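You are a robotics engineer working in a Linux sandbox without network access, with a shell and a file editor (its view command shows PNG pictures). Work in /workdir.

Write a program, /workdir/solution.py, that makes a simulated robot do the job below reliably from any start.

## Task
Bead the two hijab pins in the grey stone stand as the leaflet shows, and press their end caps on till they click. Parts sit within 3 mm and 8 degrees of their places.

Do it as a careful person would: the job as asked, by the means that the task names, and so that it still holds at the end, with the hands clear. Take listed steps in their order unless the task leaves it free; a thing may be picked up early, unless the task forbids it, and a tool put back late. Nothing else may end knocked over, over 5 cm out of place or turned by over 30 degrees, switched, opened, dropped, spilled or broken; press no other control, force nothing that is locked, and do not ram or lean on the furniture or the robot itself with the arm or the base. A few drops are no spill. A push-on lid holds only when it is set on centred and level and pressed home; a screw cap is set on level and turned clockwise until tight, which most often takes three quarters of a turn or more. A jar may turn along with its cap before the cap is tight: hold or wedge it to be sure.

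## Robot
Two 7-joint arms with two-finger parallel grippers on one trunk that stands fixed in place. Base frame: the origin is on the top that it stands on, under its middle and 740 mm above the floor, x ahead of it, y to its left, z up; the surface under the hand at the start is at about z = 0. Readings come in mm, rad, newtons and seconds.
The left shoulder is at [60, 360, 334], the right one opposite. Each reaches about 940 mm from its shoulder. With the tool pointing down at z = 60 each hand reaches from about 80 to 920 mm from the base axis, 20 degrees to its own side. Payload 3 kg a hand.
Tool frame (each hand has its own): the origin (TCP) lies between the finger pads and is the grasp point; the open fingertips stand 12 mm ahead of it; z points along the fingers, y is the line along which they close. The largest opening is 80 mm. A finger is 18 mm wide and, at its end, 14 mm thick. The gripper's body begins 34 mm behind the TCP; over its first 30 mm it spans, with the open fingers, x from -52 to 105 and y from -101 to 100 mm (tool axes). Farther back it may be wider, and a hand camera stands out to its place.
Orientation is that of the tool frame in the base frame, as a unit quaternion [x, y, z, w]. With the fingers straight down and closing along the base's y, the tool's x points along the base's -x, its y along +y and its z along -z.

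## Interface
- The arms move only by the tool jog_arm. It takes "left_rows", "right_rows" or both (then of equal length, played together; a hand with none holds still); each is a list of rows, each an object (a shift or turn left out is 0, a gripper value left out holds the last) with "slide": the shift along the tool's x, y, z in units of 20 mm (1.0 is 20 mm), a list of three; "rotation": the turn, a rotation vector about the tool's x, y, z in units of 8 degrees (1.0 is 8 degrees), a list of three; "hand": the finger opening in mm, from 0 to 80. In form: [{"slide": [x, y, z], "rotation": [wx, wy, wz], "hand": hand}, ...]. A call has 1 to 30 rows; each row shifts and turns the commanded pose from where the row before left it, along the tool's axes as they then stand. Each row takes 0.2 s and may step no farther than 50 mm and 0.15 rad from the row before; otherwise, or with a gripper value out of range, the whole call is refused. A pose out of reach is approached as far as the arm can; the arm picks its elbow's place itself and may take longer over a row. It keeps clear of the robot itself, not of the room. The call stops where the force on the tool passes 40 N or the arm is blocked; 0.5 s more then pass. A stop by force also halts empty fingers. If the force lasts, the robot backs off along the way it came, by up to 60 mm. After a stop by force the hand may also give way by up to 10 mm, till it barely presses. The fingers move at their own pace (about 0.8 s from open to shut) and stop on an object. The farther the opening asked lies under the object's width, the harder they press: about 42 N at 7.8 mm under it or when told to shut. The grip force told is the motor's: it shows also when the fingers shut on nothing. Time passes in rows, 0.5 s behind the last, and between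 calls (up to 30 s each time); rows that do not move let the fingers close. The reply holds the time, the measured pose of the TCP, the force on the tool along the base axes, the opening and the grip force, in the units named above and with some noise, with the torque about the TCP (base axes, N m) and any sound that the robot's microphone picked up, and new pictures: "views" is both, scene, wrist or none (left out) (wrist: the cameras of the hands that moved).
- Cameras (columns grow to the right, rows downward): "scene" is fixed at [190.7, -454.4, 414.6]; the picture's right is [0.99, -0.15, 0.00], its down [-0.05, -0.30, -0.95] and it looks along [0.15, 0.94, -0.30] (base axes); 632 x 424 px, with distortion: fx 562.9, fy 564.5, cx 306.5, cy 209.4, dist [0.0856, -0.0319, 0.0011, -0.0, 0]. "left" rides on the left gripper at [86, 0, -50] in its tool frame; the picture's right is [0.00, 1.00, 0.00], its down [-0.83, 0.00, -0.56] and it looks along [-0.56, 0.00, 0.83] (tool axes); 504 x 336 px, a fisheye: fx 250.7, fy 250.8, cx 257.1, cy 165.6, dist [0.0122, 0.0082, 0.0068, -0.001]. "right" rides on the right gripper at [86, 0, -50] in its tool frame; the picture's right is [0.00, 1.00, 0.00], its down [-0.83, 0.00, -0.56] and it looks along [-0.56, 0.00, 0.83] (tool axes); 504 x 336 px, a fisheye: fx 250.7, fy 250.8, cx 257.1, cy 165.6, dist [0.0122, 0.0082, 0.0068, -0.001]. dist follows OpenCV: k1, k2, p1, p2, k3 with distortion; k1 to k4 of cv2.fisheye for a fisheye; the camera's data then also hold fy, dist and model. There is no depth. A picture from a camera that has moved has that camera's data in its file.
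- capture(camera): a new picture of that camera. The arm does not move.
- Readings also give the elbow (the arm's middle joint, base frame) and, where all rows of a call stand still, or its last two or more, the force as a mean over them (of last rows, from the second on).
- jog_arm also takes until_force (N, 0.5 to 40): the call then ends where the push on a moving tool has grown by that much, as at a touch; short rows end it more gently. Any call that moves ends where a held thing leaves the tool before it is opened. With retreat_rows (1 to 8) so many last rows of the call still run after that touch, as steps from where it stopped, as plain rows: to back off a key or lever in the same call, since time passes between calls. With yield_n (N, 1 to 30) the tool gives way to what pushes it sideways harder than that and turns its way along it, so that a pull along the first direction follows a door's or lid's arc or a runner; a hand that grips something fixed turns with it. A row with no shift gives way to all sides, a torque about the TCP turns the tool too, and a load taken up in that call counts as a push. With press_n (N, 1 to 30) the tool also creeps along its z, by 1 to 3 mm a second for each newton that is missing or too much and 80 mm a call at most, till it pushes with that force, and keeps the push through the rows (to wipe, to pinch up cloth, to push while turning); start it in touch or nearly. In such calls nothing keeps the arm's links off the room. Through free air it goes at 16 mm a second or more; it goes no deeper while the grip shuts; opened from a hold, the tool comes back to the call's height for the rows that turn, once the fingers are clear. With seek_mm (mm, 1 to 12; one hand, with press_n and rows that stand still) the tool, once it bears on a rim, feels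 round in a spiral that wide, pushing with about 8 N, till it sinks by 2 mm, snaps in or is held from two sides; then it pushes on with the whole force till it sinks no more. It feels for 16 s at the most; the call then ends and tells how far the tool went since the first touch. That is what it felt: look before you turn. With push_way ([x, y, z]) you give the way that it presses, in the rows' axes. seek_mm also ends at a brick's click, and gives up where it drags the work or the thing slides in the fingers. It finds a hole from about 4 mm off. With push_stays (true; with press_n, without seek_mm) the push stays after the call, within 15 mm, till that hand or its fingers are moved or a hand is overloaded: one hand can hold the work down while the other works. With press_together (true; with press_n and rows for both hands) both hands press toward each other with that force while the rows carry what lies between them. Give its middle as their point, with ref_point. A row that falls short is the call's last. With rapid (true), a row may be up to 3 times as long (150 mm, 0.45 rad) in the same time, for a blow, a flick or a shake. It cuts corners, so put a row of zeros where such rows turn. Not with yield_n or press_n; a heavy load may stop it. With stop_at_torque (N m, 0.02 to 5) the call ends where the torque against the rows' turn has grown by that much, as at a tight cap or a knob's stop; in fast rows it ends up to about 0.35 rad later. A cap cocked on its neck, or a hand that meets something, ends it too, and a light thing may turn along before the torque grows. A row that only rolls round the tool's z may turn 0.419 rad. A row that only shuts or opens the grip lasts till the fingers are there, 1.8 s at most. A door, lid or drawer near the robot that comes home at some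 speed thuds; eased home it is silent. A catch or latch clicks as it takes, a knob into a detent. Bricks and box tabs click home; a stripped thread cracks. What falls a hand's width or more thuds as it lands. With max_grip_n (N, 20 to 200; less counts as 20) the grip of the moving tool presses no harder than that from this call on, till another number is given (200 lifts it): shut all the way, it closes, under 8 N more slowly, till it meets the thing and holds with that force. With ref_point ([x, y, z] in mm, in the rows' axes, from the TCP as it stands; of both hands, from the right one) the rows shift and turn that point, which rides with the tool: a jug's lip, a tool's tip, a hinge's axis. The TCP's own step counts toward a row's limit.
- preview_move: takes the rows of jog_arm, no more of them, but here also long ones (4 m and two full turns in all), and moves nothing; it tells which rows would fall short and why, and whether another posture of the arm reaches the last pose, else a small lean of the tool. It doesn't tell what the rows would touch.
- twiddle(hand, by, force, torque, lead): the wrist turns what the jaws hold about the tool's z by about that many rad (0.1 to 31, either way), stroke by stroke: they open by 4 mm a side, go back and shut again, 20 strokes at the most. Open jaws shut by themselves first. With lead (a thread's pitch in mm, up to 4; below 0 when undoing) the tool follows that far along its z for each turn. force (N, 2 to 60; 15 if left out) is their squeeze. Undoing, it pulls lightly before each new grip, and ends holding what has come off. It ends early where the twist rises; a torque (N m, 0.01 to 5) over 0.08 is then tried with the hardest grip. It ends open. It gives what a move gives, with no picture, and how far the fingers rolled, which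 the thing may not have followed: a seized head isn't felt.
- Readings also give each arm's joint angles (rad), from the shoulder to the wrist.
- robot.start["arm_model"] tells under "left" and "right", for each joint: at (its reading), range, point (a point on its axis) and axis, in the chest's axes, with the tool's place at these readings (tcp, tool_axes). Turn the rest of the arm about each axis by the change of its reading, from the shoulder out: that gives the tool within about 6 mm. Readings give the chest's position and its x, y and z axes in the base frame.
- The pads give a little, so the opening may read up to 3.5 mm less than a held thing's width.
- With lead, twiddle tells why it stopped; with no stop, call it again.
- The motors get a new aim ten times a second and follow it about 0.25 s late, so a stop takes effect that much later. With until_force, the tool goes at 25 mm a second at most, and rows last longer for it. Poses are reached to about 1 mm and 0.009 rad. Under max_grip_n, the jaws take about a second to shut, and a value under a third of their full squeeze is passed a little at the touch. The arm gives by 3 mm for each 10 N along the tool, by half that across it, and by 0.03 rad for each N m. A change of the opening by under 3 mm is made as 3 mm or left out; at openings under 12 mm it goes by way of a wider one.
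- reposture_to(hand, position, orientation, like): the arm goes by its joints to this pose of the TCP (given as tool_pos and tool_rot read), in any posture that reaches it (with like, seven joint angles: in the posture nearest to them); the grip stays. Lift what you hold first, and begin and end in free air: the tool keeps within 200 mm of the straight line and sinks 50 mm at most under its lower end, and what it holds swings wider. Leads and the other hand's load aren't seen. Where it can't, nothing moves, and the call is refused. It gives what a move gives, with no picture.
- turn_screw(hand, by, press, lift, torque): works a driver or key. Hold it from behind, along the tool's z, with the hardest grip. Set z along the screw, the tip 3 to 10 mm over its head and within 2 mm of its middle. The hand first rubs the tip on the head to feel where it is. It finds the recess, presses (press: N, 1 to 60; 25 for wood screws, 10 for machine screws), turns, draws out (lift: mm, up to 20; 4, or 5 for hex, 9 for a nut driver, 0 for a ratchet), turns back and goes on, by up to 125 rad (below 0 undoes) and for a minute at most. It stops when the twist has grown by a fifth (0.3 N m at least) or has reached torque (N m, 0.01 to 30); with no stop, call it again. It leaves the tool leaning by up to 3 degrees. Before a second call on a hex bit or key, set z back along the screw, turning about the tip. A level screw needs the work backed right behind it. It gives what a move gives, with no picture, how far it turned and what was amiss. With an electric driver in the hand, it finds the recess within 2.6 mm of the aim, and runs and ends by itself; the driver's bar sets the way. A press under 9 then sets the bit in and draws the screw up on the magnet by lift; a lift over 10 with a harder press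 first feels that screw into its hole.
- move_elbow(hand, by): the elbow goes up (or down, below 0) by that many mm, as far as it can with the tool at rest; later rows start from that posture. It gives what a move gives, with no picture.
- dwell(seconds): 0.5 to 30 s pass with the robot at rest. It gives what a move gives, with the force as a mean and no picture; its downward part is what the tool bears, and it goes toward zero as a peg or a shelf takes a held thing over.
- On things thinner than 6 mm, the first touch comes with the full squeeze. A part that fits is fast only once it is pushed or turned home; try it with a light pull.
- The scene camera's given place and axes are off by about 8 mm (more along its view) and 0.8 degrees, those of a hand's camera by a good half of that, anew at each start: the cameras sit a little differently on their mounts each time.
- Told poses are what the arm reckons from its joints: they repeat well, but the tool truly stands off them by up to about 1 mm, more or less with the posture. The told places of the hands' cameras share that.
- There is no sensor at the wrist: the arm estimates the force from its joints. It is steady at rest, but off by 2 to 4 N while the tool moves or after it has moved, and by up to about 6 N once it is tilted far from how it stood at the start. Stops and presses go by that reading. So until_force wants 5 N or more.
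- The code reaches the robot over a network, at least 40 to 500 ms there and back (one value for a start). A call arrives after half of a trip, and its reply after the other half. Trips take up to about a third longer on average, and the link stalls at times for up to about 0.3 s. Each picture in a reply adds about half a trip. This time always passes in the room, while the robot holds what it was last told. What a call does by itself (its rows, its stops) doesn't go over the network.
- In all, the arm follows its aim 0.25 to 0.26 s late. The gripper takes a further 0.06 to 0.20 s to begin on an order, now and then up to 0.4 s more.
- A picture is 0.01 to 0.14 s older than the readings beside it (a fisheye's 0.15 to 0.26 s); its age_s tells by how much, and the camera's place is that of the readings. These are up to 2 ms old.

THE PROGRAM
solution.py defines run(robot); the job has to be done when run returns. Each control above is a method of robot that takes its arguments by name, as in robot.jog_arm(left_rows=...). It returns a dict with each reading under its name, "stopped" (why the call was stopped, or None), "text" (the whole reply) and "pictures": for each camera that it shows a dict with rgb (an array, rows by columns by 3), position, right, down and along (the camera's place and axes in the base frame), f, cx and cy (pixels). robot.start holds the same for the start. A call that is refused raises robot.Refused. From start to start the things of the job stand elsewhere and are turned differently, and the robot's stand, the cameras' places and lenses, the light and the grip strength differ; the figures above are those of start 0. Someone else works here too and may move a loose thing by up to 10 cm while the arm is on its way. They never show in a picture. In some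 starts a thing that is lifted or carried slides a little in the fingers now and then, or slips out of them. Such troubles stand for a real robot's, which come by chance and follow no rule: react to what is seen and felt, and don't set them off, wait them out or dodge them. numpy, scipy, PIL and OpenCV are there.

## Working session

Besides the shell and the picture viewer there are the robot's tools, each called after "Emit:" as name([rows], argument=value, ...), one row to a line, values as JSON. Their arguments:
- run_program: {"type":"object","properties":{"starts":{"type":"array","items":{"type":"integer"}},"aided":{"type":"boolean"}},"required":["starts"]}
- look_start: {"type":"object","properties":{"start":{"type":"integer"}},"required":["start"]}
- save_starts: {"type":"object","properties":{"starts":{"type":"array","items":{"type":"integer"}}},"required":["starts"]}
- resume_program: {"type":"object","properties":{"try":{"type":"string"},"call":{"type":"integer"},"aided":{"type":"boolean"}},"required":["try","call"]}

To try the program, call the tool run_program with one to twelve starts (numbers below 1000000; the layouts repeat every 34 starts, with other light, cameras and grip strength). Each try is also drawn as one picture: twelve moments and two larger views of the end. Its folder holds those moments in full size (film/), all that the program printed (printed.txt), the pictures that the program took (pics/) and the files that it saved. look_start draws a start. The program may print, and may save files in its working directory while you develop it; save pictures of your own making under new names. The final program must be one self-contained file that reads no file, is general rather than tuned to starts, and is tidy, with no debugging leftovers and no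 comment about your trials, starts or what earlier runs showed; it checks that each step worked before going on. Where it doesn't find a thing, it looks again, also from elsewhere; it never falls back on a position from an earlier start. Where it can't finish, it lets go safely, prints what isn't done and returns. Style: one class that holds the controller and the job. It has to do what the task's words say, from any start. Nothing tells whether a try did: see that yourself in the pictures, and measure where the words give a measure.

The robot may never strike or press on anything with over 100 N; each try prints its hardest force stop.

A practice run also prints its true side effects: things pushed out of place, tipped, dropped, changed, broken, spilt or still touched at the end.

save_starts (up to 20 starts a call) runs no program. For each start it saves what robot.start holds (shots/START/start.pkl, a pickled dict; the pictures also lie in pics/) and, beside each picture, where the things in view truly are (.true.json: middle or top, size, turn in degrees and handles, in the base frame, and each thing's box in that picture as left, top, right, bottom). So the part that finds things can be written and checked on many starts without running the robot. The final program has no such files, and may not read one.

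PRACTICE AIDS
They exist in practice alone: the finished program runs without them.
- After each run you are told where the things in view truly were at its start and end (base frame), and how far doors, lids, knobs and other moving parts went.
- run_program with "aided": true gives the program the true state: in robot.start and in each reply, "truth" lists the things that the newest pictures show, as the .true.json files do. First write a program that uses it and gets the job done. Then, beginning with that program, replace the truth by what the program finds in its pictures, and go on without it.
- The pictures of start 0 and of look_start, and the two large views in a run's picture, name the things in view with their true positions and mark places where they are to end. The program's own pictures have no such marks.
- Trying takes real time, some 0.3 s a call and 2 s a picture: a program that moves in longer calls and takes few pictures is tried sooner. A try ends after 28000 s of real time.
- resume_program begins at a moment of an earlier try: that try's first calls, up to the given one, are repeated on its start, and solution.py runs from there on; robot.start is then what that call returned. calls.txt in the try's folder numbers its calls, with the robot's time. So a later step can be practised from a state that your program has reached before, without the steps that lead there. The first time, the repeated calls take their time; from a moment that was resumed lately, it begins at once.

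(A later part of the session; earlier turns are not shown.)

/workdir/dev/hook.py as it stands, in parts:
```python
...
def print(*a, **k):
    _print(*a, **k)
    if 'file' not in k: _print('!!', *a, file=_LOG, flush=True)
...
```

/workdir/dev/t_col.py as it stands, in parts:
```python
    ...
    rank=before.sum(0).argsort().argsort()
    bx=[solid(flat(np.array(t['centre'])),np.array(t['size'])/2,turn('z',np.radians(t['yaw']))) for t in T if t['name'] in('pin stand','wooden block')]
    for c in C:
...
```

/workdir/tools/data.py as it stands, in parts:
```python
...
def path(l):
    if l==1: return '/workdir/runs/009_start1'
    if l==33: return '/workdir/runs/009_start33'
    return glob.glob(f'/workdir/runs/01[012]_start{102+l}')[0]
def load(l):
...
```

```bash
cd /workdir; cat src/e_know.py
```

```text
    # ------------------------------------------------------------------ knowing where things are

    def survey(self, variant=0):
        """Look over the whole table with both hands and take stock."""
        views = []
        for hand, lookouts in LOOKOUTS.items():
            for pos, heading in lookouts:
                pos = np.array(pos) + (-45 * (variant % 2), 25 * (variant % 3), 15 * (variant // 2))
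                plan = self.approach(hand, pos, 30, 0 * UP, 1, headings=heading + np.arange(-20, 21, 10) - 25 * variant)
                if plan:
                    self.hover(plan)
                    views.append(self.look(hand))
        if not self.marks:
            self.balance(views)
        hits = [hit for view in views for hit in self.discs(view, 7, 7, 1.6, True)]
        if not self.marks:
            for reach in (13, 6):
                self.marks = [mark for mark in self.gather(hits, views, 7, reach) if len(mark.sightings) > 3]
                self.calibrate()
            self.marks = []
        self.find_room(views)
        self.board = self.find_box(BOARD, views) or self.board
        self.take_box("stand", self.find_box(STAND, views))
        self.take_box("block", self.find_box(BLOCK, views))
        self.identify(hits, views)
        self.calibrate()

    def take_box(self, name, box):
        """Adopt a box as found; the pins in it, and what is on them, go with it."""
        if box is None:
            raise Setback(f"the {name} is not in sight")
        old = getattr(self, name)
        if old is not None and name == "block" and any(pin.box != name for pin in self.pins.values()):
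            box.yaw += np.pi * (np.cos(box.yaw - old.yaw) < 0) * all(pin.box != name for pin in self.pins.values())
        setattr(self, name, box)
        for part in self.parts:
            if old is None and name == "block" and part.kind == "pin":
                part.box = name
            if part.box == name:
                part.pos = self.seat(box, part.metal) + (0 if part.kind == "pin" else part.pos[2] - box.size[2]) * UP

    def note_rings(self, box, views):
        """Add a box's rings, as these views show them, to the marks that calibrate the cameras."""
        for metal in PIN_LENGTH:
            centre = self.seat(box, metal)
            mark = next((m for m in self.marks if np.linalg.norm(m.pos - centre) < 4), None)
            if mark is None:
                mark = SimpleNamespace(pos=centre, height=box.size[2] + RING_RISE, doubt=0.3, blur=0.3, sightings=[])
                self.marks.append(mark)
            for view in views:
                if self.sees(view, centre + 12 * self.fan(UP, 4), 400).all():
                    found, score = self.search(lambda p: self.rim(view, p, box.ring), centre, (5, 5, 0))
                    if score > 0.33:
                        mark.sightings.append(self.sighting(view, found))

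    def tune(self, hand):
        """Before a hand's first fine work, calibrate its camera close up on the boxes' rings."""
        if hand in self.tuned:
            return
        for box in (self.stand, self.block):
            self.note_rings(box, self.look_at(box.pos + box.size[2] * UP, 175, [hand], 2))
        self.calibrate()
        self.tuned.add(hand)

    def unlikeness(self, part, look):
        expected = np.array(LOOKS[part.colour])
        hue = 0.07 + 0.13 * np.hypot(*expected[1:3])
        return (((look - expected) / (0.25, hue, hue, 0.11)) ** 2).sum()

    def identify(self, hits, views):
        """Match the patches seen on the table to the loose beads and caps."""
        solids = np.r_[self.obstacles(self.parts)[1:], [solid(flat(s), (0, 0, 99), radius=78) for s in SHOULDER.values()]]
        found = []
        for mark in self.gather(hits, views, 7, 6):
            if self.clearance(np.r_[mark.pos[:2], 14, 0][None], solids) < 4:
                continue
            near = sorted((view for view, _ in mark.sightings), key=lambda v: np.linalg.norm(v.pos - mark.pos))[:4]
            fits = {kind: self.search(lambda p: sum(self.part_score(v, kind, p, UP + 0 * p) for v in near) / len(near),
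                                      mark.pos, (3, 3, 4), 5, 96) for kind in HEIGHT}
            pos, score = max(fits.values(), key=lambda fit: fit[1])
            found.append(SimpleNamespace(fits=fits, pos=pos, score=score, views=near, look=self.colour(near, pos, 4.6)))
        found = [a for a in found if not any(b.score > a.score and np.linalg.norm(a.pos - b.pos) < 11 for b in found)]
        loose = [p for p in self.parts if p.kind != "pin" and not p.done and not (self.held and self.held.part is p)]
        cost = np.full((len(loose), len(found) + len(loose)), 14.0)
        for i, part in enumerate(loose):
            known = part.pos is not None
            for j, patch in enumerate(found):
                cost[i, j] = (self.unlikeness(part, patch.look) + 80 * max(0.36 - patch.score, 0)
                              + 3 * (known and np.linalg.norm(patch.pos - part.pos) > 10))
            if known and sum(self.sees(view, part.pos, 400) for view in views) < 2:
                cost[i, len(found):] = 1
        for i, j in zip(*linear_sum_assignment(cost)):
            part = loose[i]
            if j < len(found):
                pos = found[j].fits[part.kind][0]
                if part.pos is None or np.linalg.norm(pos - part.pos) > 5:
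                    part.pos, part.axis, part.views = self.resting(part, pos, UP), UP, found[j].views
                    part.last_seen = part.pos
                    self.note_part(part, found[j].views)
            elif cost[i, j] > 1:
                part.pos = None

    def note_part(self, part, views):
        """Add a part that stands on the table or the board to the calibration marks."""
        mark = SimpleNamespace(pos=part.pos, height=part.pos[2], doubt=1.0, blur=0.5, sightings=[])
        for view in views:
            found, _ = self.search(lambda p: self.part_score(view, part.kind, p, UP + 0 * p), part.pos, (3, 3, 0), 5, 96)
            mark.sightings.append(self.sighting(view, found))
        self.marks.append(mark)

    def level(self, point):
        """The height of the table, or the board, at a point."""
        if self.board is None:
            return 0.0
        inside = abs((point - self.board.pos) @ turn("z", self.board.yaw))[:2] < np.array(self.board.size[:2]) / 2
        return float(self.board.size[2] * inside.all())

    @staticmethod
    def underside(kind, axis):
        """How far a bead or cap reaches below its middle."""
        return (PROFILE[kind] @ (np.hypot(*axis[:2]), -axis[2])).max()

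    def resting(self, part, pos, axis):
        """A measured place, with the height that the part must have there unless it is propped up."""
        lowest = self.underside(part.kind, axis)
        if 0.2 < abs(axis[2]) < 0.97:
            return flat(pos) + max(pos[2], lowest) * UP
        return flat(pos) + (self.level(pos) + lowest) * UP

    @staticmethod
    def leaning(lean):
        """Unit axes that lean from upright by vectors whose length is the angle."""
        angle = np.linalg.norm(lean, axis=-1, keepdims=True)
        return np.concatenate([np.sinc(angle / np.pi) * lean, np.cos(angle)], -1)

    def inspect(self, part, views):
        """Measure a loose bead or cap close up; False if it is not where it was."""
        if not all(self.sees(view, part.pos) for view in views):
            views = [view for view in views if self.sees(view, part.pos)] or views

        def score(p, among):
            return sum(self.part_score(view, part.kind, p[:, :3], self.leaning(p[:, 3:])) for view in among) / len(among)

        start = np.r_[part.pos, 0, 0]
        upright, clarity = self.search(lambda p: score(p, views), start, (6, 6, 0, 0, 0))
        look = self.colour(views, upright[:3], 4.6)
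        if clarity < 0.24 or self.unlikeness(part, look) > 25:
            return False
        among = views + part.views[:2]
        sweep = 1.7 if part.kind == "bead" else 3.0
        level, plain = self.search(lambda p: score(p, among), upright, (2, 2, 3, 0, 0))
        askew, better = self.search(lambda p: score(p, among), upright, (3, 3, 3, sweep, sweep), 12, 360)
        axis = self.leaning(askew[3:])
        if part.kind == "bead" and axis[2] < 0:
            axis = -axis
        if better > plain + 0.025 and axis[2] < 0.95:
            part.pos, part.axis = self.resting(part, askew[:3], axis), axis
        else:
            start = np.r_[self.resting(part, level[:3], UP), 0, 0]
            part.pos, part.axis = self.search(lambda p: score(p, views), start, (3, 3, 0, 0, 0))[0][:3], UP
        part.last_seen = part.pos
        return True

    def hunt(self, part, hand):
        """Find a bead or cap again: round where it was last seen, then all over the table."""
        if part.last_seen is not None:
            views = self.look_at(flat(part.last_seen), 290, [hand, HANDS[hand == "left"]], 3)
            self.identify([hit for view in views for hit in self.discs(view, 7, 7, 1.6, True)], views)
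        for variant in range(1, 4):
            if part.pos is None:
                self.survey(variant)
        if part.pos is None:
            raise Setback(f"the {part.colour} {part.kind} is not to be found")

    def confirm_box(self, name, views):
        """Make sure that a box still is where it was; if it is not, find it again."""
        box = getattr(self, name)
        pos, yaw, score = self.fit_box(box, views, 4)
        if score < 0.5 * box.score:
            if self.held:
                self.put_aside()
            self.survey()
            raise Setback(f"the {name} has been moved")
        return SimpleNamespace(**{**vars(box), "pos": pos, "yaw": yaw})

    def find_tip(self, pin, views, near, bare):
        """The top of an upright pin whose last stretch, bare mm long, is in sight, and how clearly it shows."""
        depths = np.linspace(PIN_RADIUS, min(bare - 1.5, 25), 6)
        angles = np.radians([-60, -30, 0, 30, 60])

        def score(tips):
            total = 0
            for view in views:
                sight = unit(tips - self.camera(view)[0])
                side = unit(np.cross(sight, UP))[:, None]
                over = np.cross(side, sight[:, None])
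                normals = np.concatenate([side.repeat(6, 1), -side.repeat(6, 1),
                                          over * np.cos(angles)[:, None] + side * np.sin(angles)[:, None]], 1)
                axis = tips[:, None] - np.r_[depths, depths, [PIN_RADIUS] * 5][:, None] * UP
                total = total + self.edges(view, axis + PIN_RADIUS * normals, normals).mean(1)
            return total / len(views)

        return self.search(score, near + (PIN_LENGTH[pin.colour] - PIN_BELOW_COLLAR) * UP, (1.5, 1.5, 0))

    def in_hand(self, views):
        """Where in the tool's frame the held bead or cap shows, its axis there, and how clearly."""
        held = self.held
        pos, rot = self.pose(held.hand)
        ahead = unit(flat(rot[:, 0]))

        def placed(p):
            return held.pos + (np.outer(p[:, 0], ahead) + np.outer(p[:, 1], rot[:, 1])) @ rot, \
                turn("y", p[:, 2]) @ held.axis

        def score(p):
            centres, axes = placed(p)
            return sum(self.part_score(view, held.part.kind, pos + view.pos - views[-1].pos + centres @ rot.T,
                                       axes @ rot.T, rot[:, 1]) for view in views) / len(views)

        best, clarity = self.search(score, np.zeros(3), (5, 1.5, 0), 8)
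        centres, axes = placed(best[None])
        return centres[0], axes[0], clarity
```

```bash
cd /workdir; cat src/f_job.py; cat dev/hook.py; cat dev/mk.sh dev/ed.py dev/sum.py dev/lib.py
```

```text
    # ------------------------------------------------------------------ handling

    def grasp(self, part, plan, point, width):
        """Come down on a point, close on the part, make sure of it and lift it."""
        hand, target = plan.hand, point - plan.rot @ plan.hold
        try:
            self.jog(hand, target + plan.rise * UP, plan.rot)
            self.fingers(hand, plan.gap)
            self.jog(hand, target + 14 * UP, plan.rot)
            self.settle(hand, target + 14 * UP, plan.rot, 0.8)
            if self.jog(hand, target, plan.rot, 3, touch=7) and self.pose(hand)[0][2] > target[2] + 1.5:
                raise Setback(f"the fingers met something over the {part.colour} {part.kind}")
            self.fingers(hand, 0)
            if not width - 3.5 < self.gap(hand) < width + 1.5 or self.gap(hand) < 1:
                raise Setback(f"the fingers did not close on the {part.colour} {part.kind}")
        except Setback:
            self.bar(plan)
            self.fingers(hand, plan.gap)
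            raise
        pos, rot = self.pose(hand)
        self.held = SimpleNamespace(part=part, hand=hand, gap=self.gap(hand), tilt=plan.tilt,
                                    pos=(part.pos - pos) @ rot * (1, 0, 1), axis=part.axis @ rot)
        part.box = None
        self.jog(hand, pos + plan.rise * UP, plan.rot, 15)

    def release(self, plan):
        self.held = None
        self.fingers(plan.hand, OPEN)
        pos, rot = self.pose(plan.hand)
        self.jog(plan.hand, flat(pos) + (plan.point - plan.rot @ plan.hold + plan.rise)[2] * UP, rot, 15)

    def pick(self, part, plan):
        """Pick up a bead or cap; False if a close look calls for a new plan."""
        self.tune(plan.hand)
        self.hover(plan)
        pos, axis = part.pos, part.axis
        if not self.inspect(part, self.two_looks(plan)):
            part.pos = None
            return False
        if np.linalg.norm(part.pos - pos) > 3.5 or abs(part.axis @ axis) < 0.93:
            return False
        self.grasp(part, plan, part.pos, 2 * PROFILE[part.kind][:, 0].max())
        return True

    def pick_plan(self, part, hand, tilt, sweep=0.0, **options):
        depth = min(self.underside(part.kind, part.axis) - 1.3, 5.2)
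        gaps = (80, 50, 15) if sweep else (OPEN,)
        return self.approach(hand, part.pos, tilt, self.pinch(tilt, depth) + (0, sweep, 0), 42, gaps, [part], **options)

    def fitting_plan(self, part, hand, tilt):
        """How a hand would bring a bead or cap down its pin."""
        pin = self.pins[part.metal]
        tip = PIN_LENGTH[pin.colour] - PIN_BELOW_COLLAR
        height = max(self.stack(pin) + HEIGHT[part.kind] / 2, tip - 22)
        hold = self.pinch(tilt, min(HEIGHT[part.kind] / 2 - 1.3, 5.2))
        return self.approach(hand, pin.pos + height * UP, tilt, hold, tip + 36 - height,
                             without=[p for p in self.parts if p.metal == part.metal and (p.done or p is part)])

    def stack(self, pin):
        """How far over the stand a pin's collar and beads reach."""
        return COLLAR_HEIGHT + sum(HEIGHT["bead"] for p in self.parts if p.kind == "bead" and p.done and p.metal == pin.metal)

    def free_spots(self, part):
        """Open places on the table, the roomiest first."""
        spots = self.grid(0, 30)[8:18, 6:20].reshape(-1, 3)
        solids = self.obstacles([part])[1:]
        solids[:, 16] = np.where(solids[:, 5] < 10, 2.5, 1)
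        room = self.clearance(np.c_[spots, 0 * spots[:, 0]][:, None], np.r_[solids, [
            solid(flat(s), (0, 0, 99), radius=150) for s in SHOULDER.values()]])
        order = np.argsort(np.linalg.norm(spots - (370, 250, 0), axis=1) / 8 - np.minimum(room, 110))
        return [spots[k] for k in order if room[k] > 35]

    def set_down_plan(self, part, hand, tilt, hold, axis, fittings=()):
        """Where to put a part down so that one of the fitting hands can take it from there."""
        corners = stance(0, tilt)[2] @ (FINGER[:6, :3] - hold).T
        height = max(self.underside(part.kind, axis), 1.2 - corners.min())
        for spot in self.free_spots(part)[:12:2]:
            plan = self.approach(hand, spot + height * UP, tilt, hold, 42, without=[part])
            if plan and (not fittings or any(self.approach(f.hand, spot + 5 * UP, f.tilt, self.pinch(f.tilt, 3.7), 42,
                                                           without=[part]) for f in fittings[:3])):
                return plan
        return None

    def set_down(self, plan):
        part = self.held.part
        self.hover(plan)
        target = plan.point - plan.rot @ plan.hold
        self.jog(plan.hand, target + 12 * UP, plan.rot)
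        self.jog(plan.hand, target, plan.rot, 2, touch=6)
        part.pos, part.axis, part.views = self.resting(part, plan.point, UP), UP, []
        part.last_seen = part.pos
        self.release(plan)

    def put_aside(self):
        """Put down the bead or cap in hand."""
        held = self.held
        plan = self.set_down_plan(held.part, held.hand, held.tilt, held.pos, stance(0, held.tilt) @ held.axis)
        if plan is None:
            raise Setback("there is no room to put a part down")
        self.set_down(plan)

    def relay(self, part, fittings):
        """Carry a part that lies askew, or out of the fitting hand's reach, to an open place and stand it up."""
        lean = np.degrees(np.arctan2(part.axis[1], part.axis[0]))
        askew = part.axis[2] < 0.95
        along = {"headings": lean + np.array([0, -10, 10, -20, 20, 180, 170, 190, 160, 200])} if askew else {}
        for sweeps, options in (((0,), along), ((0,), {}), ((-29, 29), {})):
            picks = []
            for hand in HANDS:
                for tilt in (-27, -20, -10, 0, 10, 25, 35, 45, 50):
                    for plan in filter(None, (self.pick_plan(part, hand, tilt, s, **options) for s in sweeps)):
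                        held = part.axis @ plan.rot
                        plan.later = min(range(-20, 46, 5), key=lambda t: abs(t - 20) / 4000 - (stance(0, t) @ held)[2])
                        plan.axis = stance(0, plan.later) @ held
                        picks.append((plan.cost + 12 * (1 - plan.axis[2]) + abs(tilt - 20) / 50, len(picks), plan))
            for _, _, plan in sorted(picks):
                put = self.set_down_plan(part, plan.hand, plan.later, plan.hold * (1, 0, 1), plan.axis, fittings)
                if put:
                    if self.pick(part, plan):
                        self.set_down(put)
                    return
        self.barred.clear()
        raise Setback(f"no hand can get at the {part.colour} {part.kind}")

    def fetch(self, part):
        """Get a bead or cap into a hand that can fit it; returns how that hand will do so."""
        hand = "left"
        for _ in range(8):
            if part.pos is None:
                self.hunt(part, hand)
            fittings = [plan for hand in HANDS for tilt in (15, 25, 35, 45) if (plan := self.fitting_plan(part, hand, tilt))]
            for plan in fittings:
                plan.cost += abs(plan.tilt - 30) / 25 + 0.5 * (plan.hand not in self.tuned)
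            fittings.sort(key=lambda plan: plan.cost)
            if not fittings:
                self.barred.clear()
                raise Setback(f"no hand can get at the {part.metal} pin")
            best = None
            for fitting in fittings if part.axis[2] > 0.95 else ():
                if fitting.cost < fittings[0].cost + 1.5 and (best is None or fitting.cost < best[0]):
                    pick = self.pick_plan(part, fitting.hand, fitting.tilt)
                    if pick and (best is None or pick.cost + fitting.cost < best[0]):
                        best = (pick.cost + fitting.cost, pick, fitting)
            if best is None:
                self.relay(part, fittings)
            else:
                hand = best[1].hand
                if self.pick(part, best[1]):
                    return best[2]
        raise Setback(f"the {part.colour} {part.kind} could not be picked up")

    # ------------------------------------------------------------------ the job

    def lower_onto(self, plan, mouth, target, pitch, depth):
        """Lower the held part until its mouth (tool frame) is depth below a target, feeling round if it is stopped."""
        hand, rot = plan.hand, plan.rot
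        across = np.array([unit(flat(rot[:, 0])), rot[:, 1]])
        aims = [target + pitch * offset @ across for offset in SPIRAL]
        touch = (target - rot @ mouth)[2]
        brim, tried = touch, []
        while aims:
            aim = aims.pop(0)
            over = flat(aim - rot @ mouth)
            self.jog(hand, over + self.pose(hand)[0][2] * UP, rot)
            if not self.jog(hand, over + (brim + 3) * UP, rot, 5, touch=7):
                for _ in range(5):
                    pos, now = self.pose(hand)
                    miss = flat(aim - pos - now @ mouth)
                    if np.linalg.norm(miss) < 0.3 * pitch:
                        break
                    self.jog(hand, pos + 0.6 * miss, now)
                self.jog(hand, flat(self.pose(hand)[0]) + (touch - depth) * UP, self.pose(hand)[1], 2, touch=5)
            reached = self.pose(hand)[0][2]
            brim = max(brim, reached)
            if reached < brim - 0.55 * depth:
                return
            if tried and min(tried)[0] < brim - 0.55 * depth:
                aims.insert(0, tried.pop(tried.index(min(tried)))[2])
            else:
                tried.append((reached, len(aims), aim))
            self.jog(hand, flat(self.pose(hand)[0]) + (brim + 4) * UP, rot)
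        self.jog(hand, self.pose(hand)[0] + 15 * UP, rot)
        raise Setback(f"the {self.held.part.colour} {self.held.part.kind} did not go on")

    def seat_pin(self, pin):
        """Move a pin from the block to its seat in the stand."""
        grip = (PIN_LENGTH[pin.colour] - PIN_BELOW_COLLAR - 19) * UP
        best = None
        for tilt in (25, 15, 35, 0, 45, -15, 60):
            for hand in HANDS:
                cost = abs(tilt - 25) / 25 + 0.5 * (hand not in self.tuned)
                if best and cost > best[0]:
                    continue
                take = self.approach(hand, pin.pos + grip, tilt, 0 * UP, 64, without=[pin])
                put = take and self.approach(hand, self.seat(self.stand, pin.metal) + grip, tilt, 0 * UP, 66, without=[pin])
                if put and (best is None or cost + take.cost + put.cost < best[0]):
                    best = (cost + take.cost + put.cost, take, put)
        if best is None:
            self.barred.clear()
            raise Setback(f"no hand can move the {pin.colour} pin")
        _, take, put = best
        hand = take.hand
        self.tune(hand)
        self.hover(take)
        views = self.two_looks(take)
        tip, _ = self.find_tip(pin, views, self.seat(self.confirm_box("block", views), pin.metal), 30)
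        pin.pos = flat(tip) + pin.pos[2] * UP
        self.grasp(pin, take, pin.pos + grip, 2 * PIN_RADIUS)

        self.hover(put)
        seat = self.seat(self.confirm_box("stand", self.two_looks(put)), pin.metal)
        point = self.held.pos - PIN_BELOW_COLLAR * self.held.axis
        self.lower_onto(put, point, seat, 2.6, 12)
        pos, rot = self.pose(hand)
        home = pos[2] + seat[2] - (pos + rot @ self.held.pos)[2]
        self.jog(hand, flat(pos) + (home + 6) * UP, rot, 5, touch=9)
        self.jog(hand, flat(self.pose(hand)[0]) + (home - 2) * UP, rot, 1.5, touch=5)
        pin.pos, pin.box, pin.done = self.seat(self.stand, pin.metal), "stand", True
        self.release(put)
        if self.find_tip(pin, [self.look(hand)], seat, 30)[1] < 0.2:
            pin.pos, pin.box, pin.done = None, None, False
            raise Setback(f"the {pin.colour} pin is not in its seat")

    def fit_part(self, part):
        """Thread a bead onto its pin, or press a cap onto it."""
        pin = self.pins[part.metal]
        plan = self.fetch(part)
        hand = plan.hand
        self.hover(plan)
        views = self.two_looks(plan)
        seat = self.seat(self.confirm_box("stand", views), part.metal)
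        bare = PIN_LENGTH[pin.colour] - PIN_BELOW_COLLAR - self.stack(pin)
        tip, _ = self.find_tip(pin, views, seat, bare)
        centre, axis, _ = self.in_hand(views)
        mouth = centre - axis * HEIGHT[part.kind] / 2
        self.lower_onto(plan, mouth, tip, 1.4, 7)
        rest = flat(tip) + (seat[2] + self.stack(pin) + HEIGHT[part.kind] / 2) * UP
        pos, rot = self.pose(hand)
        if part.kind == "bead":
            self.jog(hand, flat(pos) + (plan.point - rot @ centre + 1)[2] * UP, rot, 4, touch=8)
        else:
            self.press_cap(hand)
        part.pos, part.axis, part.box, part.done = rest, UP, "stand", True
        self.release(plan)
        view = self.look(hand)
        found, clarity = self.search(lambda p: self.part_score(view, part.kind, p, UP + 0 * p), rest, (1.5, 1.5, 0))
        self.colour([view], found, 4.6)

    def press_cap(self, hand):
        """Press the held cap straight down, ever harder, and tell whether it was heard to go home."""
        for force in (10, 15, 20, 25, 30, None):
            if any(sound in self.state["text"] for sound in ("snap", "click")):
                return True
            if force:
                down = -UP @ self.pose(hand)[1]
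                self.state = self.robot.jog_arm(**{f"{hand}_rows": [{}] * 8}, press_n=force, push_way=down.tolist())
        return False

    def recover(self):
        """After a setback: hands up out of the work and empty."""
        for hand in HANDS:
            pos, rot = self.pose(hand)
            if pos[2] < 150 and self.can_shift(hand, 45 * UP):
                self.jog(hand, pos + 45 * UP, rot, 10, touch=15)
        if self.held and self.held.part.kind != "pin":
            self.put_aside()

    def attempt(self, step, *arguments):
        """Carry out a step, starting it afresh after a setback."""
        for tries in range(7):
            try:
                if tries:
                    self.recover()
                if arguments and arguments[0].done:
                    return
                return step(*arguments)
            except Setback as setback:
                print(f"Setback: {setback}.")
        raise Setback("a step keeps failing")

    def work(self):
        if self.stand is None:
            self.attempt(self.survey)
        for part in self.parts:
            if not part.done:
                self.attempt(self.seat_pin if part.kind == "pin" else self.fit_part, part)

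    def run(self):
        try:
            self.work()
        except (Setback, self.robot.Refused) as trouble:
            print(f"Giving up: {trouble}.")
        for hand in HANDS:
            try:
                self.recover()
                self.swing(hand, self.parked(hand))
            except (Setback, self.robot.Refused) as trouble:
                print(f"While clearing away: {trouble}.")
        left = [f"{part.colour} {part.kind} ({part.metal})" for part in self.parts if not part.done]
        print("Not done: " + ", ".join(left) if left else "Both pins are beaded and capped.")


def run(robot):
    PinBeader(robot).run()


# ======== development only ========
import pickle as _pk, time as _tm, traceback as _tb
np.set_printoptions(precision=2, suppress=True, linewidth=220)
_LOG = open('log.txt', 'w'); _EV = []
def _f(a):
    if isinstance(a, SimpleNamespace):
        if hasattr(a, 'heading'): return f'<{a.hand[0]} t{a.tilt} h{a.heading:.0f} c{a.cost:.1f} p{a.point.round()} y{a.hold[1]:.0f}>'
        if hasattr(a, 'kind'): return f'<{a.colour} {a.kind} {None if a.pos is None else a.pos.round(1)} {a.axis.round(2) if a.axis[2]<.999 else ""}>'
        if hasattr(a, 'yaw'): return f'<box {a.pos.round(1)} {np.degrees(a.yaw):.1f} s{a.score:.2f}>'
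        return '<v>'
    if isinstance(a, (list, tuple)): return '(' + ' '.join(_f(x) for x in a[:4]) + ')'
    if isinstance(a, (float, np.floating)): return f'{a:.2f}'
    return str(a)
class _Robot:
    def __init__(s, r): s.r = r; s.start = r.start; s.Refused = r.Refused; s.n = 0; s.truth = r.start.get('truth'); s.t = 0
    def __getattr__(s, name):
        def call(**k):
            try: rep = getattr(s.r, name)(**k)
            except s.Refused as e: print('   REFUSED', name, e, file=_LOG); raise
            s.n += 1; s.t = rep.get('time_s', s.t)
            if rep.get('truth') and name == 'capture': s.truth = rep['truth']
            extra = [l[:110] for l in rep['text'].split('\n') if not l.startswith(('left_', 'right_', 'chest', 'time_s')) and 'allow a turn' not in l and 'so far' not in l and name != 'capture']
            h = k.get('hand') or ('left' if 'left_rows' in k else 'right')
            if name in ('jog_arm', 'reposture_to'): print(f'    .{s.n}', name[:3], h[0], np.array(rep[h + '_tool_pos']), 'F', rep[h + '_wrist_force'], 'g', rep[h + '_finger_gap'], k.get('until_force', ''), *extra, file=_LOG)
            elif extra: print(f'    .{s.n}', name, *extra, file=_LOG)
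            if name == 'capture': s.pic = rep['pictures'][k['camera']]
            return rep
        return call
def _near(s, p, names):
    T = [t for t in s.robot.truth or [] if t['name'] in names]
    if not T or p is None: return ''
    t = min(T, key=lambda t: np.linalg.norm(np.array(t['centre'][:2]) - p[:2]) + .3 * abs(t['centre'][2] - p[2])); return f" TRUE {t['centre']} tilt {t['tilt']}"
def _wrap(name, before=False, keep=False):
    fn = getattr(PinBeader, name)
    def w(s, *a, **k):
        if before: print(f'[{s.robot.n} {s.robot.t:.0f}s] >', name, *map(_f, a), file=_LOG, flush=True)
        pre = _pk.dumps(([_light(x) for x in a], s.mount, s.gain, s.held and {**vars(s.held), 'part': _light(s.held.part)}, {q: v for q, v in s.state.items() if q not in ('pictures', 'text', 'truth')}, s.board)) if keep else None
        r = fn(s, *a, **k); x = ''
        if name == 'inspect': x = _near(s, a[0].pos, ('bead', 'end cap'))
        if name == 'find_tip': x = _near(s, r[0], ('hijab pin',))
        if name == 'in_hand':
            p, R = s.pose(s.held.hand); x = f' was {s.held.pos} {s.held.axis} world {p + R @ r[0]} {R @ r[1]}' + _near(s, p + R @ r[0], ('bead', 'end cap'))
        if name == 'calibrate': x = ' '.join(f'{m[:3]}{np.degrees(m[3:])}' for m in s.mount.values())
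        if name in ('survey', 'identify'): x = ' '.join(_f(p) for p in s.parts) + _f([s.stand, s.block, s.board])
        if not before or x: print(f'[{s.robot.n}]  ', name, *[_f(q) for q in a[:1]], '->', _f(r), x, file=_LOG, flush=True)
        if keep: _EV.append((name, s.robot.n, pre, r, s.robot.truth))
        return r
    setattr(PinBeader, name, w)
def _light(x):
    if isinstance(x, list): return [_light(y) for y in x]
    if isinstance(x, SimpleNamespace) and hasattr(x, 'rgb'): return x.idx
    if isinstance(x, SimpleNamespace) and hasattr(x, 'views'): return SimpleNamespace(**{**vars(x), 'views': _light(x.views)})
    return x
_PICS = []; _look = PinBeader.look
def _lk(s, h):
    v = _look(s, h); v.idx = len(_PICS); _PICS.append((h, s.robot.pic, s.robot.truth, s.robot.n)); return v
PinBeader.look = _lk
for _n in ('survey', 'seat_pin', 'fit_part', 'relay', 'hunt', 'tune', 'pick', 'grasp', 'hover', 'set_down', 'lower_onto', 'recover', 'press_cap'): _wrap(_n, True)
for _n in ('inspect', 'find_tip', 'in_hand', 'confirm_box'): _wrap(_n, keep=True)
_wrap('calibrate')
_print = print
def print(*a, **k):
    _print(*a, **k)
    if 'file' not in k: _print('!!', *a, file=_LOG, flush=True)
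import io as _io, os as _os
_SNAP = {}
class _P(_pk.Pickler):
    def persistent_id(s, o): return o.idx if isinstance(o, SimpleNamespace) and hasattr(o, 'rgb') else None
_attempt = PinBeader.attempt
def _att(s, step, *a):
    if a and (_SKIP and any(a[0] is s.parts[k] for k in _SKIP)): return
    f = _io.BytesIO(); _P(f).dump({k: v for k, v in vars(s).items() if k not in ('robot', 'state')}); _SNAP[s.robot.n] = f.getvalue()
    return _attempt(s, step, *a)
PinBeader.attempt = _att
def run(robot):
    t = _tm.process_time(); b = PinBeader(_Robot(robot))
    if _RESUME:
        pics, _, _, gain, snap = _pk.load(open(f'/workdir/runs/{_RESUME[0]}/log.pkl', 'rb')); b.gain = gain; cache = {}
        _PICS.extend(pics); b.robot.n = _RESUME[1]
        class U(_pk.Unpickler):
            def persistent_load(s, i):
                if i not in cache: cache[i] = b.view(*pics[i][:2]); cache[i].idx = i
                return cache[i]
        vars(b).update(U(_io.BytesIO(snap[_RESUME[1]])).load())
    try: b.run()
    except Exception: print(_tb.format_exc()[-900:])
    print('cpu %.0f' % (_tm.process_time() - t)); _LOG.flush()
    _pk.dump((_PICS, _EV, b.mount, b.gain, _SNAP), open('log.pkl', 'wb'))
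_RESUME = _SKIP = None
cd /workdir; cat src/*.py > out/final.py; if [ "$1" = final ]; then cp out/final.py solution.py; else cat out/final.py dev/hook.py > solution.py; echo "$1" >> solution.py; fi; python3 -m py_compile solution.py && wc -l solution.py
A,B,C,D,K,F,H=['/workdir/'+p for p in 'src/a_head.py src/b_see.py src/c_plan.py src/d_move.py src/e_know.py src/f_job.py dev/hook.py'.split()]
def sub(p,a,b,n=1):
    s=open(p).read(); assert a in s,(p,a); open(p,'w').write(s.replace(a,b) if n==0 else s.replace(a,b,n))
def method(p,name,new):
    import re
    s=open(p).read(); m=re.search(r'(    @staticmethod\n)?    def '+name+r'\(',s); assert m,name
    e=re.search(r'\n\n(    def |    @|    # --|\ndef )|\Z',s[m.end():]); j=m.end()+e.start()
    open(p,'w').write(s[:m.start()]+new.strip('\n')+(s[j:] if j<len(s) else '\n') if new.strip() else s[:m.start()]+s[j+2:])
import sys,glob,re
for d in sorted(glob.glob('/workdir/runs/%s_*'%sys.argv[1])):
    L=open(d+'/log.txt').read().split('\n'); out=[]; n=None; cur=''
    for l in L:
        m=re.match(r'\[\d+ \d+s\] > (seat_pin|fit_part) <(\w+) (\w)',l)
        if m: cur=m[2][:3]+m[3]; out.append(' '+cur)
        elif '> lower_onto' in l: m=re.search(r'<(\w) t(-?\d+)',l); out.append(f':{m[1]}{m[2]}'); n=0
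        elif n is not None and re.search(r'g [\d.]+ 5 stopped',l): out.append('x')
        elif '> relay' in l: out.append('R')
        elif '> hunt' in l: out.append('H')
        elif l.startswith('!! Setback'): out.append('!'); n=None
        elif '> press_cap' in l: n=None
        if 'snap' in l: out.append('S'+re.search(r', ([-\d.]+)\] g',l)[1].split('.')[0])
        if re.search(r'g [\d.]+ 8',l): n=None
        if 'thud' in l: out.append('T')
        if 'leant' in l or 'blocked' in l or 'passed its limit' in l: out.append('#')
    print(d.split('/')[-1],''.join(out))
import sys,pickle,glob,io; sys.path.insert(0,'/workdir/out')
import final; from final import *
np.set_printoptions(precision=2,suppress=True,linewidth=220)
class Run:
    def __init__(s,name):
        s.name=name; s.pics,s.ev,s.mount,s.gain,*r=pickle.load(open(f'/workdir/runs/{name}/log.pkl','rb')); s.snap=r[0] if r else {}
        s.b=PinBeader(SimpleNamespace(start={})); s.b.gain=s.gain; s.b.mount=s.mount
    def view(s,i):
        v=s.b.view(*s.pics[i][:2]); v.idx=i; v.raw=s.pics[i][1]['rgb']; v.truth=s.pics[i][2]; return v
    def events(s,name):
        for n,call,pre,res,truth in s.ev:
            if n!=name: continue
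            a,mount,gain,held,state,board=pickle.loads(pre); b=s.b; b.mount,b.gain,b.state,b.board=mount,gain,state,board
            b.held=held and SimpleNamespace(**held)
            a=[[s.view(i) for i in x] if isinstance(x,list) else x for x in a]
            for x in a:
                if hasattr(x,'views'): x.views=[s.view(i) for i in x.views]
            yield call,a,res,truth
def crop(b,v,p,half=32,zoom=4,marks=(),gamma=.6,text=''):
    c=b.project(v,np.array(p,float)); M=np.array([[zoom,0,zoom*(half-c[0])],[0,zoom,zoom*(half-c[1])]])
    im=cv2.warpAffine(v.raw[...,::-1].copy(),M,(2*half*zoom,)*2,flags=cv2.INTER_CUBIC); im=(255*(im/255.)**gamma).astype(np.uint8)
    for q,col in marks:
        for u in np.atleast_2d(b.project(v,np.array(q,float))): cv2.circle(im,tuple(np.round(M@np.r_[u,1]).astype(int).tolist()),1,col,-1)
    cv2.putText(im,text,(2,12),0,.4,(0,255,255)); return im
def sheet(ims,n,path='/workdir/out/v.png'):
    ims=list(ims); ims+=[0*ims[0]]*(-len(ims)%n); cv2.imwrite(path,np.vstack([np.hstack(ims[i:i+n]) for i in range(0,len(ims),n)]))
def nearest(truth,p,names):
    return min((t for t in truth if t['name'] in names),key=lambda t:np.linalg.norm(np.array(t['centre'])-p))
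def restore(r,call=None):
    call=max(k for k in r.snap if call is None or k<=call); cache={}
    class U(pickle.Unpickler):
        def persistent_load(s,i):
            if i not in cache: cache[i]=r.view(i)
            return cache[i]
    vars(r.b).update(U(io.BytesIO(r.snap[call])).load()); b=r.b
    b.state={}
    for h in HANDS: put(b,h,b.parked(h)); b.state[h+'_finger_gap']=24
    return b
def put(b,h,q):
    p,R,_=b.forward(h,q); b.state.update({h+'_joint angles':q,h+'_tool_pos':p,h+'_tool_rot':Rotation.from_matrix(R).as_quat()})
```

View /workdir/start0/pics/000_scene.png

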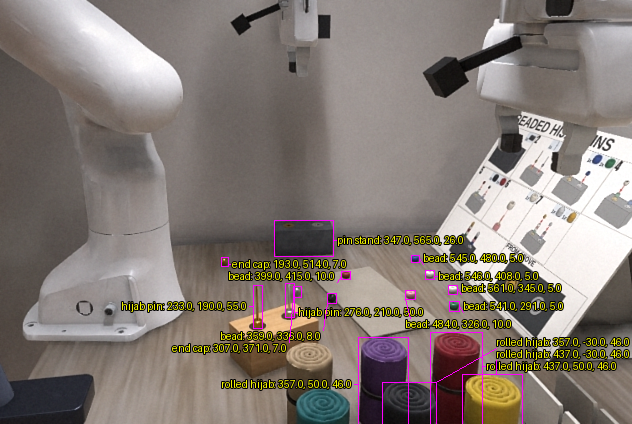

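```bash
cd /workdir; ls runs | tail -30; du -sh runs shots; df -h . | tail -1; cat tools/data.py; ls runs/023_start9 runs/023_start9/film; cat runs/023_start9/printed.txt | tail -30
```

```text
012_start128
012_start129
012_start130
012_start131
012_start132
012_start133
012_start134
013_start1
014_start1
015_start1
016_start17
017_start17
018_start17
019_start14
020_start17
021_start17
022_start2
022_start3
022_start4
022_start5
023_start0
023_start1
023_start10
023_start12
023_start13
023_start15
023_start6
023_start7
023_start8
023_start9
1.5G	runs
99M	shots
/dev/vda        252G  2.9G   79G   4% /
import pickle,glob,numpy as np,sys
sys.path.insert(0,'/workdir/tools')
NAMES=['green','white','red','white','blue','pink','black','gold','silver']
def path(l):
    if l==1: return '/workdir/runs/009_start1'
    if l==33: return '/workdir/runs/009_start33'
    return glob.glob(f'/workdir/runs/01[012]_start{102+l}')[0]
def load(l):
    L=[e for e in pickle.load(open(path(l)+'/log.pkl','rb')) if e['cam']!='scene']
    T={}
    for e in L:
        for t in e['truth'] or []:
            k=(t['name'],)+tuple(t['centre'][:2])
            if not any(q[0]==k[0] and abs(q[1]-k[1])+abs(q[2]-k[2])<5 for q in T): T[k]=t
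    return L,list(T.values())
runs/023_start9:
calls.txt
film
film.png
log.pkl
log.txt
pics
printed.txt
solution.py

runs/023_start9/film:
00_0s.png
01_16s.png
02_33s.png
03_64s.png
04_84s.png
05_102s.png
06_130s.png
07_154s.png
08_185s.png
09_218s.png
10_257s.png
11_300s.png
Setback: no clear way for the right arm.
Setback: the fingers did not close on the silver pin.
Setback: the fingers did not close on the silver pin.
Setback: the fingers did not close on the silver pin.
Setback: the fingers did not close on the silver pin.
Setback: the fingers did not close on the silver pin.
Setback: the fingers did not close on the silver pin.
Giving up: a step keeps failing.
Not done: silver pin (silver), green bead (gold), blue bead (silver), white bead (gold), pink bead (silver), red bead (gold), black bead (silver), white bead (gold), gold cap (gold), silver cap (silver)
cpu 34
```

```bash
cd /workdir; for s in 0 6 8 9; do echo == $s; grep -v '^    \.' runs/023_start$s/log.txt | cut -c1-260 | tail -n +1 | awk 'NR<=0 || /Setback|survey|relay|confirm|hunt|seat_pin/' | head -14; done; grep -h -B3 -A3 REFUSED runs/02[23]_*/log.txt | cut -c1-200
```

```text
== 0
[0 0s] > survey
[35]   survey -> None <gold pin [232.7 189.3  50. ] > <silver pin [276.3 209.4  50. ] > <green bead [540.  289.9   5. ] > <blue bead [544.  478.6   5. ] > <white bead [545.1 406.5   5. ] > <pink bead [484.4 326.1   5. ] > <red bead [398.8 414.8  10. ] > <black
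[35 46s] > seat_pin <gold pin [232.7 189.3  50. ] >
[62]   confirm_box block -> <box [254.6 199.3   0. ] 24.9 s0.73> 
[75]   confirm_box stand -> <box [347.3 565.    0. ] 355.8 s0.63> 
[85 138s] > seat_pin <silver pin [276.3 209.4  50. ] >
[92]   confirm_box block -> <box [255.2 198.8   0. ] 25.6 s0.73> 
[105]   confirm_box stand -> <box [347.7 565.    0. ] 356.2 s0.63> 
[137]   confirm_box stand -> <box [347.7 564.8   0. ] 356.1 s0.63> 
[175]   confirm_box stand -> <box [347.7 565.    0. ] 356.2 s0.63> 
[208]   confirm_box stand -> <box [347.7 564.9   0. ] 356.3 s0.63> 
[221 328s] > relay <pink bead [484.4 326.1   5. ] > (<l t35 h130 c0.5 p[374. 566.  77.] y0> <l t45 h130 c0.9 p[374. 566.  77.] y0> <l t25 h130 c1.4 p[374. 566.  77.] y0>)
!! Setback: no hand can get at the pink bead.
[221 328s] > relay <pink bead [484.4 326.1   5. ] > (<l t35 h130 c0.5 p[374. 566.  77.] y0> <l t45 h130 c0.9 p[374. 566.  77.] y0> <l t25 h130 c1.4 p[374. 566.  77.] y0>)
== 6
[0 0s] > survey
[35]   survey -> None <gold pin [265.4 273.5  50. ] > <silver pin [309.6 254.8  50. ] > <green bead [466.  364.7  10. ] > <blue bead [411.8 190.5   5. ] > <white bead [322.5 341.7   5. ] > <pink bead [503.9 428.   10. ] > <red bead [450.5 566.9   5. ] > <black
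[35 38s] > seat_pin <gold pin [265.4 273.5  50. ] >
[53]   confirm_box block -> <box [285.6 264.    0. ] 337.0 s0.93> 
[70]   confirm_box stand -> <box [224.8 422.2   0. ] 127.4 s0.81> 
[80 113s] > seat_pin <silver pin [309.6 254.8  50. ] >
[102]   confirm_box block -> <box [286.8 263.8   0. ] 337.6 s0.93> 
[117]   confirm_box stand -> <box [225.4 423.1   0. ] 127.5 s0.81> 
[145]   confirm_box stand -> <box [225.1 423.3   0. ] 127.5 s0.81> 
[163 217s] > hunt <blue bead None > left
[172 227s] > relay <blue bead [325.5 151.5   5. ] > (<l t45 h240 c0.9 p[208. 446.  77.] y0> <l t35 h240 c1.4 p[208. 446.  77.] y0>)
!! Setback: no hand can get at the blue bead.
[172 227s] > relay <blue bead [325.5 151.5   5. ] > (<l t45 h240 c0.9 p[208. 446.  77.] y0> <l t35 h240 c1.4 p[208. 446.  77.] y0>)
!! Setback: no hand can get at the blue bead.
== 8
[0 0s] > survey
[35]   survey -> None <gold pin [202.7 215.1  50. ] > <silver pin [248.  199.2  50. ] > <green bead [274.7 419.2   5. ] > <blue bead [314.3 338.9   5. ] > <white bead [211.7 104.9   5. ] > <pink bead [538.4 180.7  10. ] > <red bead [525.2 244.6  10. ] > <black
[35 39s] > seat_pin <gold pin [202.7 215.1  50. ] >
[60]   confirm_box block -> <box [227.7 207.9   0. ] 342.7 s0.81> 
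  File "solution.py", line 1245, in seat_pin
    seat = self.seat(self.confirm_box("stand", self.two_looks(put)), pin.metal)
  File "solution.py", line 992, in confirm_box
== 9
[0 0s] > survey
[35]   survey -> None <gold pin [244.7  90.2  50. ] > <silver pin [292.5  94.8  50. ] > <green bead [464.3 396.3   5. ] > <blue bead [262.4 277.2   5. ] > <white bead [198.8 277.1   5. ] > <pink bead [413.6  57.1   5. ] > <red bead [332.  289.9   5. ] > <black
[35 46s] > seat_pin <gold pin [244.7  90.2  50. ] >
[60]   confirm_box block -> <box [268.7  93.2   0. ] 5.8 s0.89> 
[75]   confirm_box stand -> <box [ 68.7 147.4   0. ] 242.9 s0.75> 
[85 137s] > seat_pin <silver pin [292.5  94.8  50. ] >
[92]   confirm_box block -> <box [268.4  92.    0. ] 6.8 s0.89> 
!! Setback: no clear way for the right arm.
[99 161s] > seat_pin <silver pin [292.6  94.3  50. ] >
[106]   confirm_box block -> <box [267.3  92.    0. ] 6.8 s0.89> 
!! Setback: the fingers did not close on the silver pin.
[113 182s] > seat_pin <silver pin [292.8  96.2  50. ] >
[121]   confirm_box block -> <box [267.3  92.2   0. ] 6.7 s0.89> 
!! Setback: the fingers did not close on the silver pin.
[93 121s] > hover <r t0 h20 c1.7 p[234. 353.  80.] y0>
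    .94 rep r [381.9 153.7 188.9] F [-1.0, -0.2, 0.5] g 2.2 
    .95 rep r [282.1 282.1 179.6] F [-0.2, -1.1, 0.0] g 2.2 
   REFUSED reposture_to it found no way there; nothing moved
!! Setback: the right arm refused a move: it found no way there; nothing moved.
[95 128s] > recover
[95 128s] > seat_pin <silver pin [365.3 169.4  50. ] >
--
    .246 jog l [415.6 432.7  57.2] F [0.6, -0.3, -1.1] g 13.2 
[246 314s] > hover <l t15 h350 c2.2 p[267. 299.  77.] y0>
    .247 rep l [483.1 380.2 131.9] F [0.1, -1.4, -2.6] g 13.2 
   REFUSED reposture_to it found no way there; nothing moved
!! Setback: the left arm refused a move: it found no way there; nothing moved.
[247 316s] > recover
    .248 jog l [482.9 380.5 177.6] F [-0.1, -0.6, -2.4] g 13.2 15
--
    .397 rep l [546.  284.5 581.7] F [-2.3, -2.6, -2.2] g 23.6 
    .398 rep l [514.6 398.1 260.4] F [-0.2, -1.2, -1.4] g 23.6 
    .399 rep l [231.7 359.4  84.6] F [1.5, 0.1, -0.8] g 23.6 
   REFUSED reposture_to it found no way there; nothing moved
!! Setback: the left arm refused a move: it found no way there; nothing moved.
[399 515s] > recover
[399 515s] > fit_part <gold cap [207.1 356.    7. ] >
--
    .316 rep r [604.2 275.1  84.1] F [-0.5, -2.7, 0.2] g 14.0 
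    .317 rep r [484.8 358.5  56.5] F [1.3, -3.6, -1.1] g 14.0 
    .318 rep r [339.4 437.3 118. ] F [1.8, -3.3, -1.8] g 14.0 
   REFUSED reposture_to it found no way there; nothing moved
!! Setback: the right arm refused a move: it found no way there; nothing moved.
[318 357s] > recover
    .319 jog r [338.7 437.4 162.9] F [0.1, -2.5, -1.0] g 14.0 15
```

```bash
cd /workdir; cat > /tmp/l.py <<'E'
import sys; sys.path.insert(0,'tools')
from data import *
for l in range(34):
    L,T=load(l)
    s=''
    for t in T:
        if t['name'] in('pin stand',): s+=f"S{t['centre'][:2]}y{t['turn']:.0f} "
    for t in T:
        if t['name'] in('hijab pin',): s+=f"P{t['centre'][:2]} "
    for t in T:
        if t['name'] in('bead','end cap') and t['tilt']>3: s+=f"{t['name']}{t['centre']}t{t['tilt']} "
    print(l,s.replace('.0',''))
print(T[0])
E
python3 /tmp/l.py
```

```text
Traceback (most recent call last):
  File "/tmp/l.py", line 7, in <module>
    if t['name'] in('pin stand',): s+=f"S{t['centre'][:2]}y{t['turn']:.0f} "
                                                            ~^^^^^^^^
KeyError: 'turn'
```

```bash
cd /workdir; cat > /tmp/l.py <<'E'
import sys; sys.path.insert(0,'tools')
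from data import *
for l in range(34):
    L,T=load(l)
    s=''
    for t in T:
        if t['name'] in('pin stand',): s+=f"S{t['centre'][:2]}y{t['yaw']:.0f} "
    for t in T:
        if t['name'] in('hijab pin',): s+=f"P{t['centre'][:2]} "
    for t in T:
        if t['name'] in('bead','end cap') and t['tilt']>3: s+=f"{t['name']}{t['centre']}t{t['tilt']} "
    print(l,s.replace('.0',''))
print(T[0])
E
python3 /tmp/l.py; grep -h -A12 "fell short\|short" runs/023_start9/log.txt | head; sed -n '/^\[60\]/,/^\[75\]/p' runs/023_start8/log.txt | cut -c1-200 | head -40
```

```text
0 S[347, 565]y-4 P[233, 190] P[276, 210] bead[359, 336, 8]t41 
1 S[269, 246]y-44 P[260, 94] P[307, 81] 
2 S[238, 266]y-78 P[254, 131] P[298, 151] 
3 S[244, 347]y-27 P[249, 190] P[296, 184] 
4 S[232, 305]y-162 P[318, 205] P[366, 210] 
5 S[262, 346]y167 P[318, 160] P[365, 168] 
6 S[225, 424]y128 P[265, 274] P[309, 256] 
7 S[435, 461]y-177 P[263, 205] P[310, 215] 
8 S[214, 334]y-76 P[204, 215] P[249, 200] 
9 S[70, 147]y-117 P[246, 90] P[293, 95] 
10 S[294, 292]y164 P[292, 133] P[338, 149] 
11 S[307, 361]y180 P[213, 283] P[260, 275] 
12 S[267, 425]y33 P[332, 308] P[380, 312] 
13 S[334, 291]y-157 P[320, 124] P[361, 149] bead[526, 350, 8]t40 bead[579, 275, 8]t27 
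14 S[286, 320]y51 P[327, 175] P[375, 182] 
15 S[365, 78]y-178 P[186, 233] P[234, 233] 
16 S[268, 277]y139 P[216, 154] P[263, 163] 
17 S[277, 276]y-157 P[235, 95] P[283, 97] 
18 S[143, 202]y144 P[253, 123] P[301, 126] 
19 S[253, 336]y172 P[216, 118] P[254, 147] 
20 S[280, 381]y-101 P[285, 146] P[329, 165] 
21 S[303, 420]y-81 P[203, 153] P[247, 172] 
22 S[259, 395]y131 P[223, 276] P[261, 246] 
23 S[466, 443]y-91 P[295, 216] P[336, 192] 
24 S[311, 284]y8 P[314, 201] P[362, 200] 
25 S[262, 250]y99 P[240, 133] P[288, 141] 
26 S[232, 430]y-155 P[222, 331] P[270, 323] 
27 S[263, 320]y-152 P[242, 183] P[287, 198] 
28 S[309, 33]y176 P[186, 182] P[234, 183] 
29 S[344, 380]y118 P[242, 200] P[290, 198] 
30 S[241, 264]y26 P[259, 131] P[307, 132] 
31 S[244, 331]y17 P[268, 194] P[315, 204] bead[405, 356, 8]t27 
32 S[286, 94]y-171 P[248, 213] P[295, 224] 
33 S[208, 270]y22 P[233, 125] P[278, 140] bead[432, 118, 7]t90 
{'name': 'pin stand', 'centre': [208.0, 270.0, 26.0], 'size': [110.0, 55.0, 52.0], 'yaw': 22.0, 'tilt': 0, 'foot_top_z': [0.0, 52.0]}
[60]   confirm_box block -> <box [227.7 207.9   0. ] 342.7 s0.81> 
[60]   find_tip <gold pin [202.7 215.1  50. ] > -> ([204.67 214.53 107.  ] 0.38)  TRUE [204.0, 215.0, 55.0] tilt 0
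[60 88s] > grasp <gold pin [204.7 214.5  50. ] > <l t60 h60 c1.0 p[203. 215.  88.] y0> [204.67 214.53  88.  ] 2.80
    .61 jog l [203.4 214.4 152.6] F [-0.6, 1.2, 0.9] g 23.6 
    .62 jog l [205.5 214.4 101.2] F [-0.7, 1.1, 0.6] g 23.6 
    .63 jog l [204.6 214.9 102.9] F [0.0, 1.7, -1.1] g 23.6 
    .64 jog l [204.3 214.9 101.5] F [1.2, 1.4, 0.3] g 23.6 
    .65 jog l [204.9 213.7  88.2] F [1.3, 0.7, -0.5] g 23.6 7
    .66 jog l [204.7 213.9  88.3] F [-0.2, 2.3, 0.6] g 2.0 
    .67 jog l [205.3 213.9 152. ] F [-1.5, 0.3, -0.5] g 2.0 
[67 96s] > hover <l t60 h190 c0.1 p[207. 360.  90.] y0>
    .68 rep l [246.8 254.3 204.5] F [0.6, -3.1, -1.5] g 2.0 
    .69 rep l [206.2 360.4 156. ] F [1.8, -2.6, -2.2] g 2.0 
    .70 jog l [225.6 385.8 155.8] F [0.2, -3.1, 0.5] g 2.0 
    .73 jog l [234.4 342.9 155.7] F [-1.1, -2.7, -0.7] g 2.0 
!! s)
  File "solution.py", line 1378, in w
    r = fn(s, *a, **k); x = ''
  File "solution.py", line 1245, in seat_pin
    seat = self.seat(self.confirm_box("stand", self.two_looks(put)), pin.metal)
                     ~~~~~~~~~~~~~~~~^^^^^^^^^^^^^^^^^^^^^^^^^^^^^^
  File "solution.py", line 1378, in w
    r = fn(s, *a, **k); x = ''
  File "solution.py", line 992, in confirm_box
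    self.put_aside()
    ~~~~~~~~~~~~~~^^
  File "solution.py", line 1131, in put_aside
    plan = self.set_down_plan(held.part, held.hand, held.tilt, held.pos, stance(0, held.tilt) @ held.axis)
  File "solution.py", line 1110, in set_down_plan
    height = max(self.underside(part.kind, axis), 1.2 - corners.min())
                 ~~~~~~~~~~~~~~^^^^^^^^^^^^^^^^^
  File "solution.py", line 932, in underside
    return (PROFILE[kind] @ (np.hypot(*axis[:2]), -axis[2])).max()
            ~~~~~~~^^^^^^
KeyError: 'pin'

!! cpu 20
```

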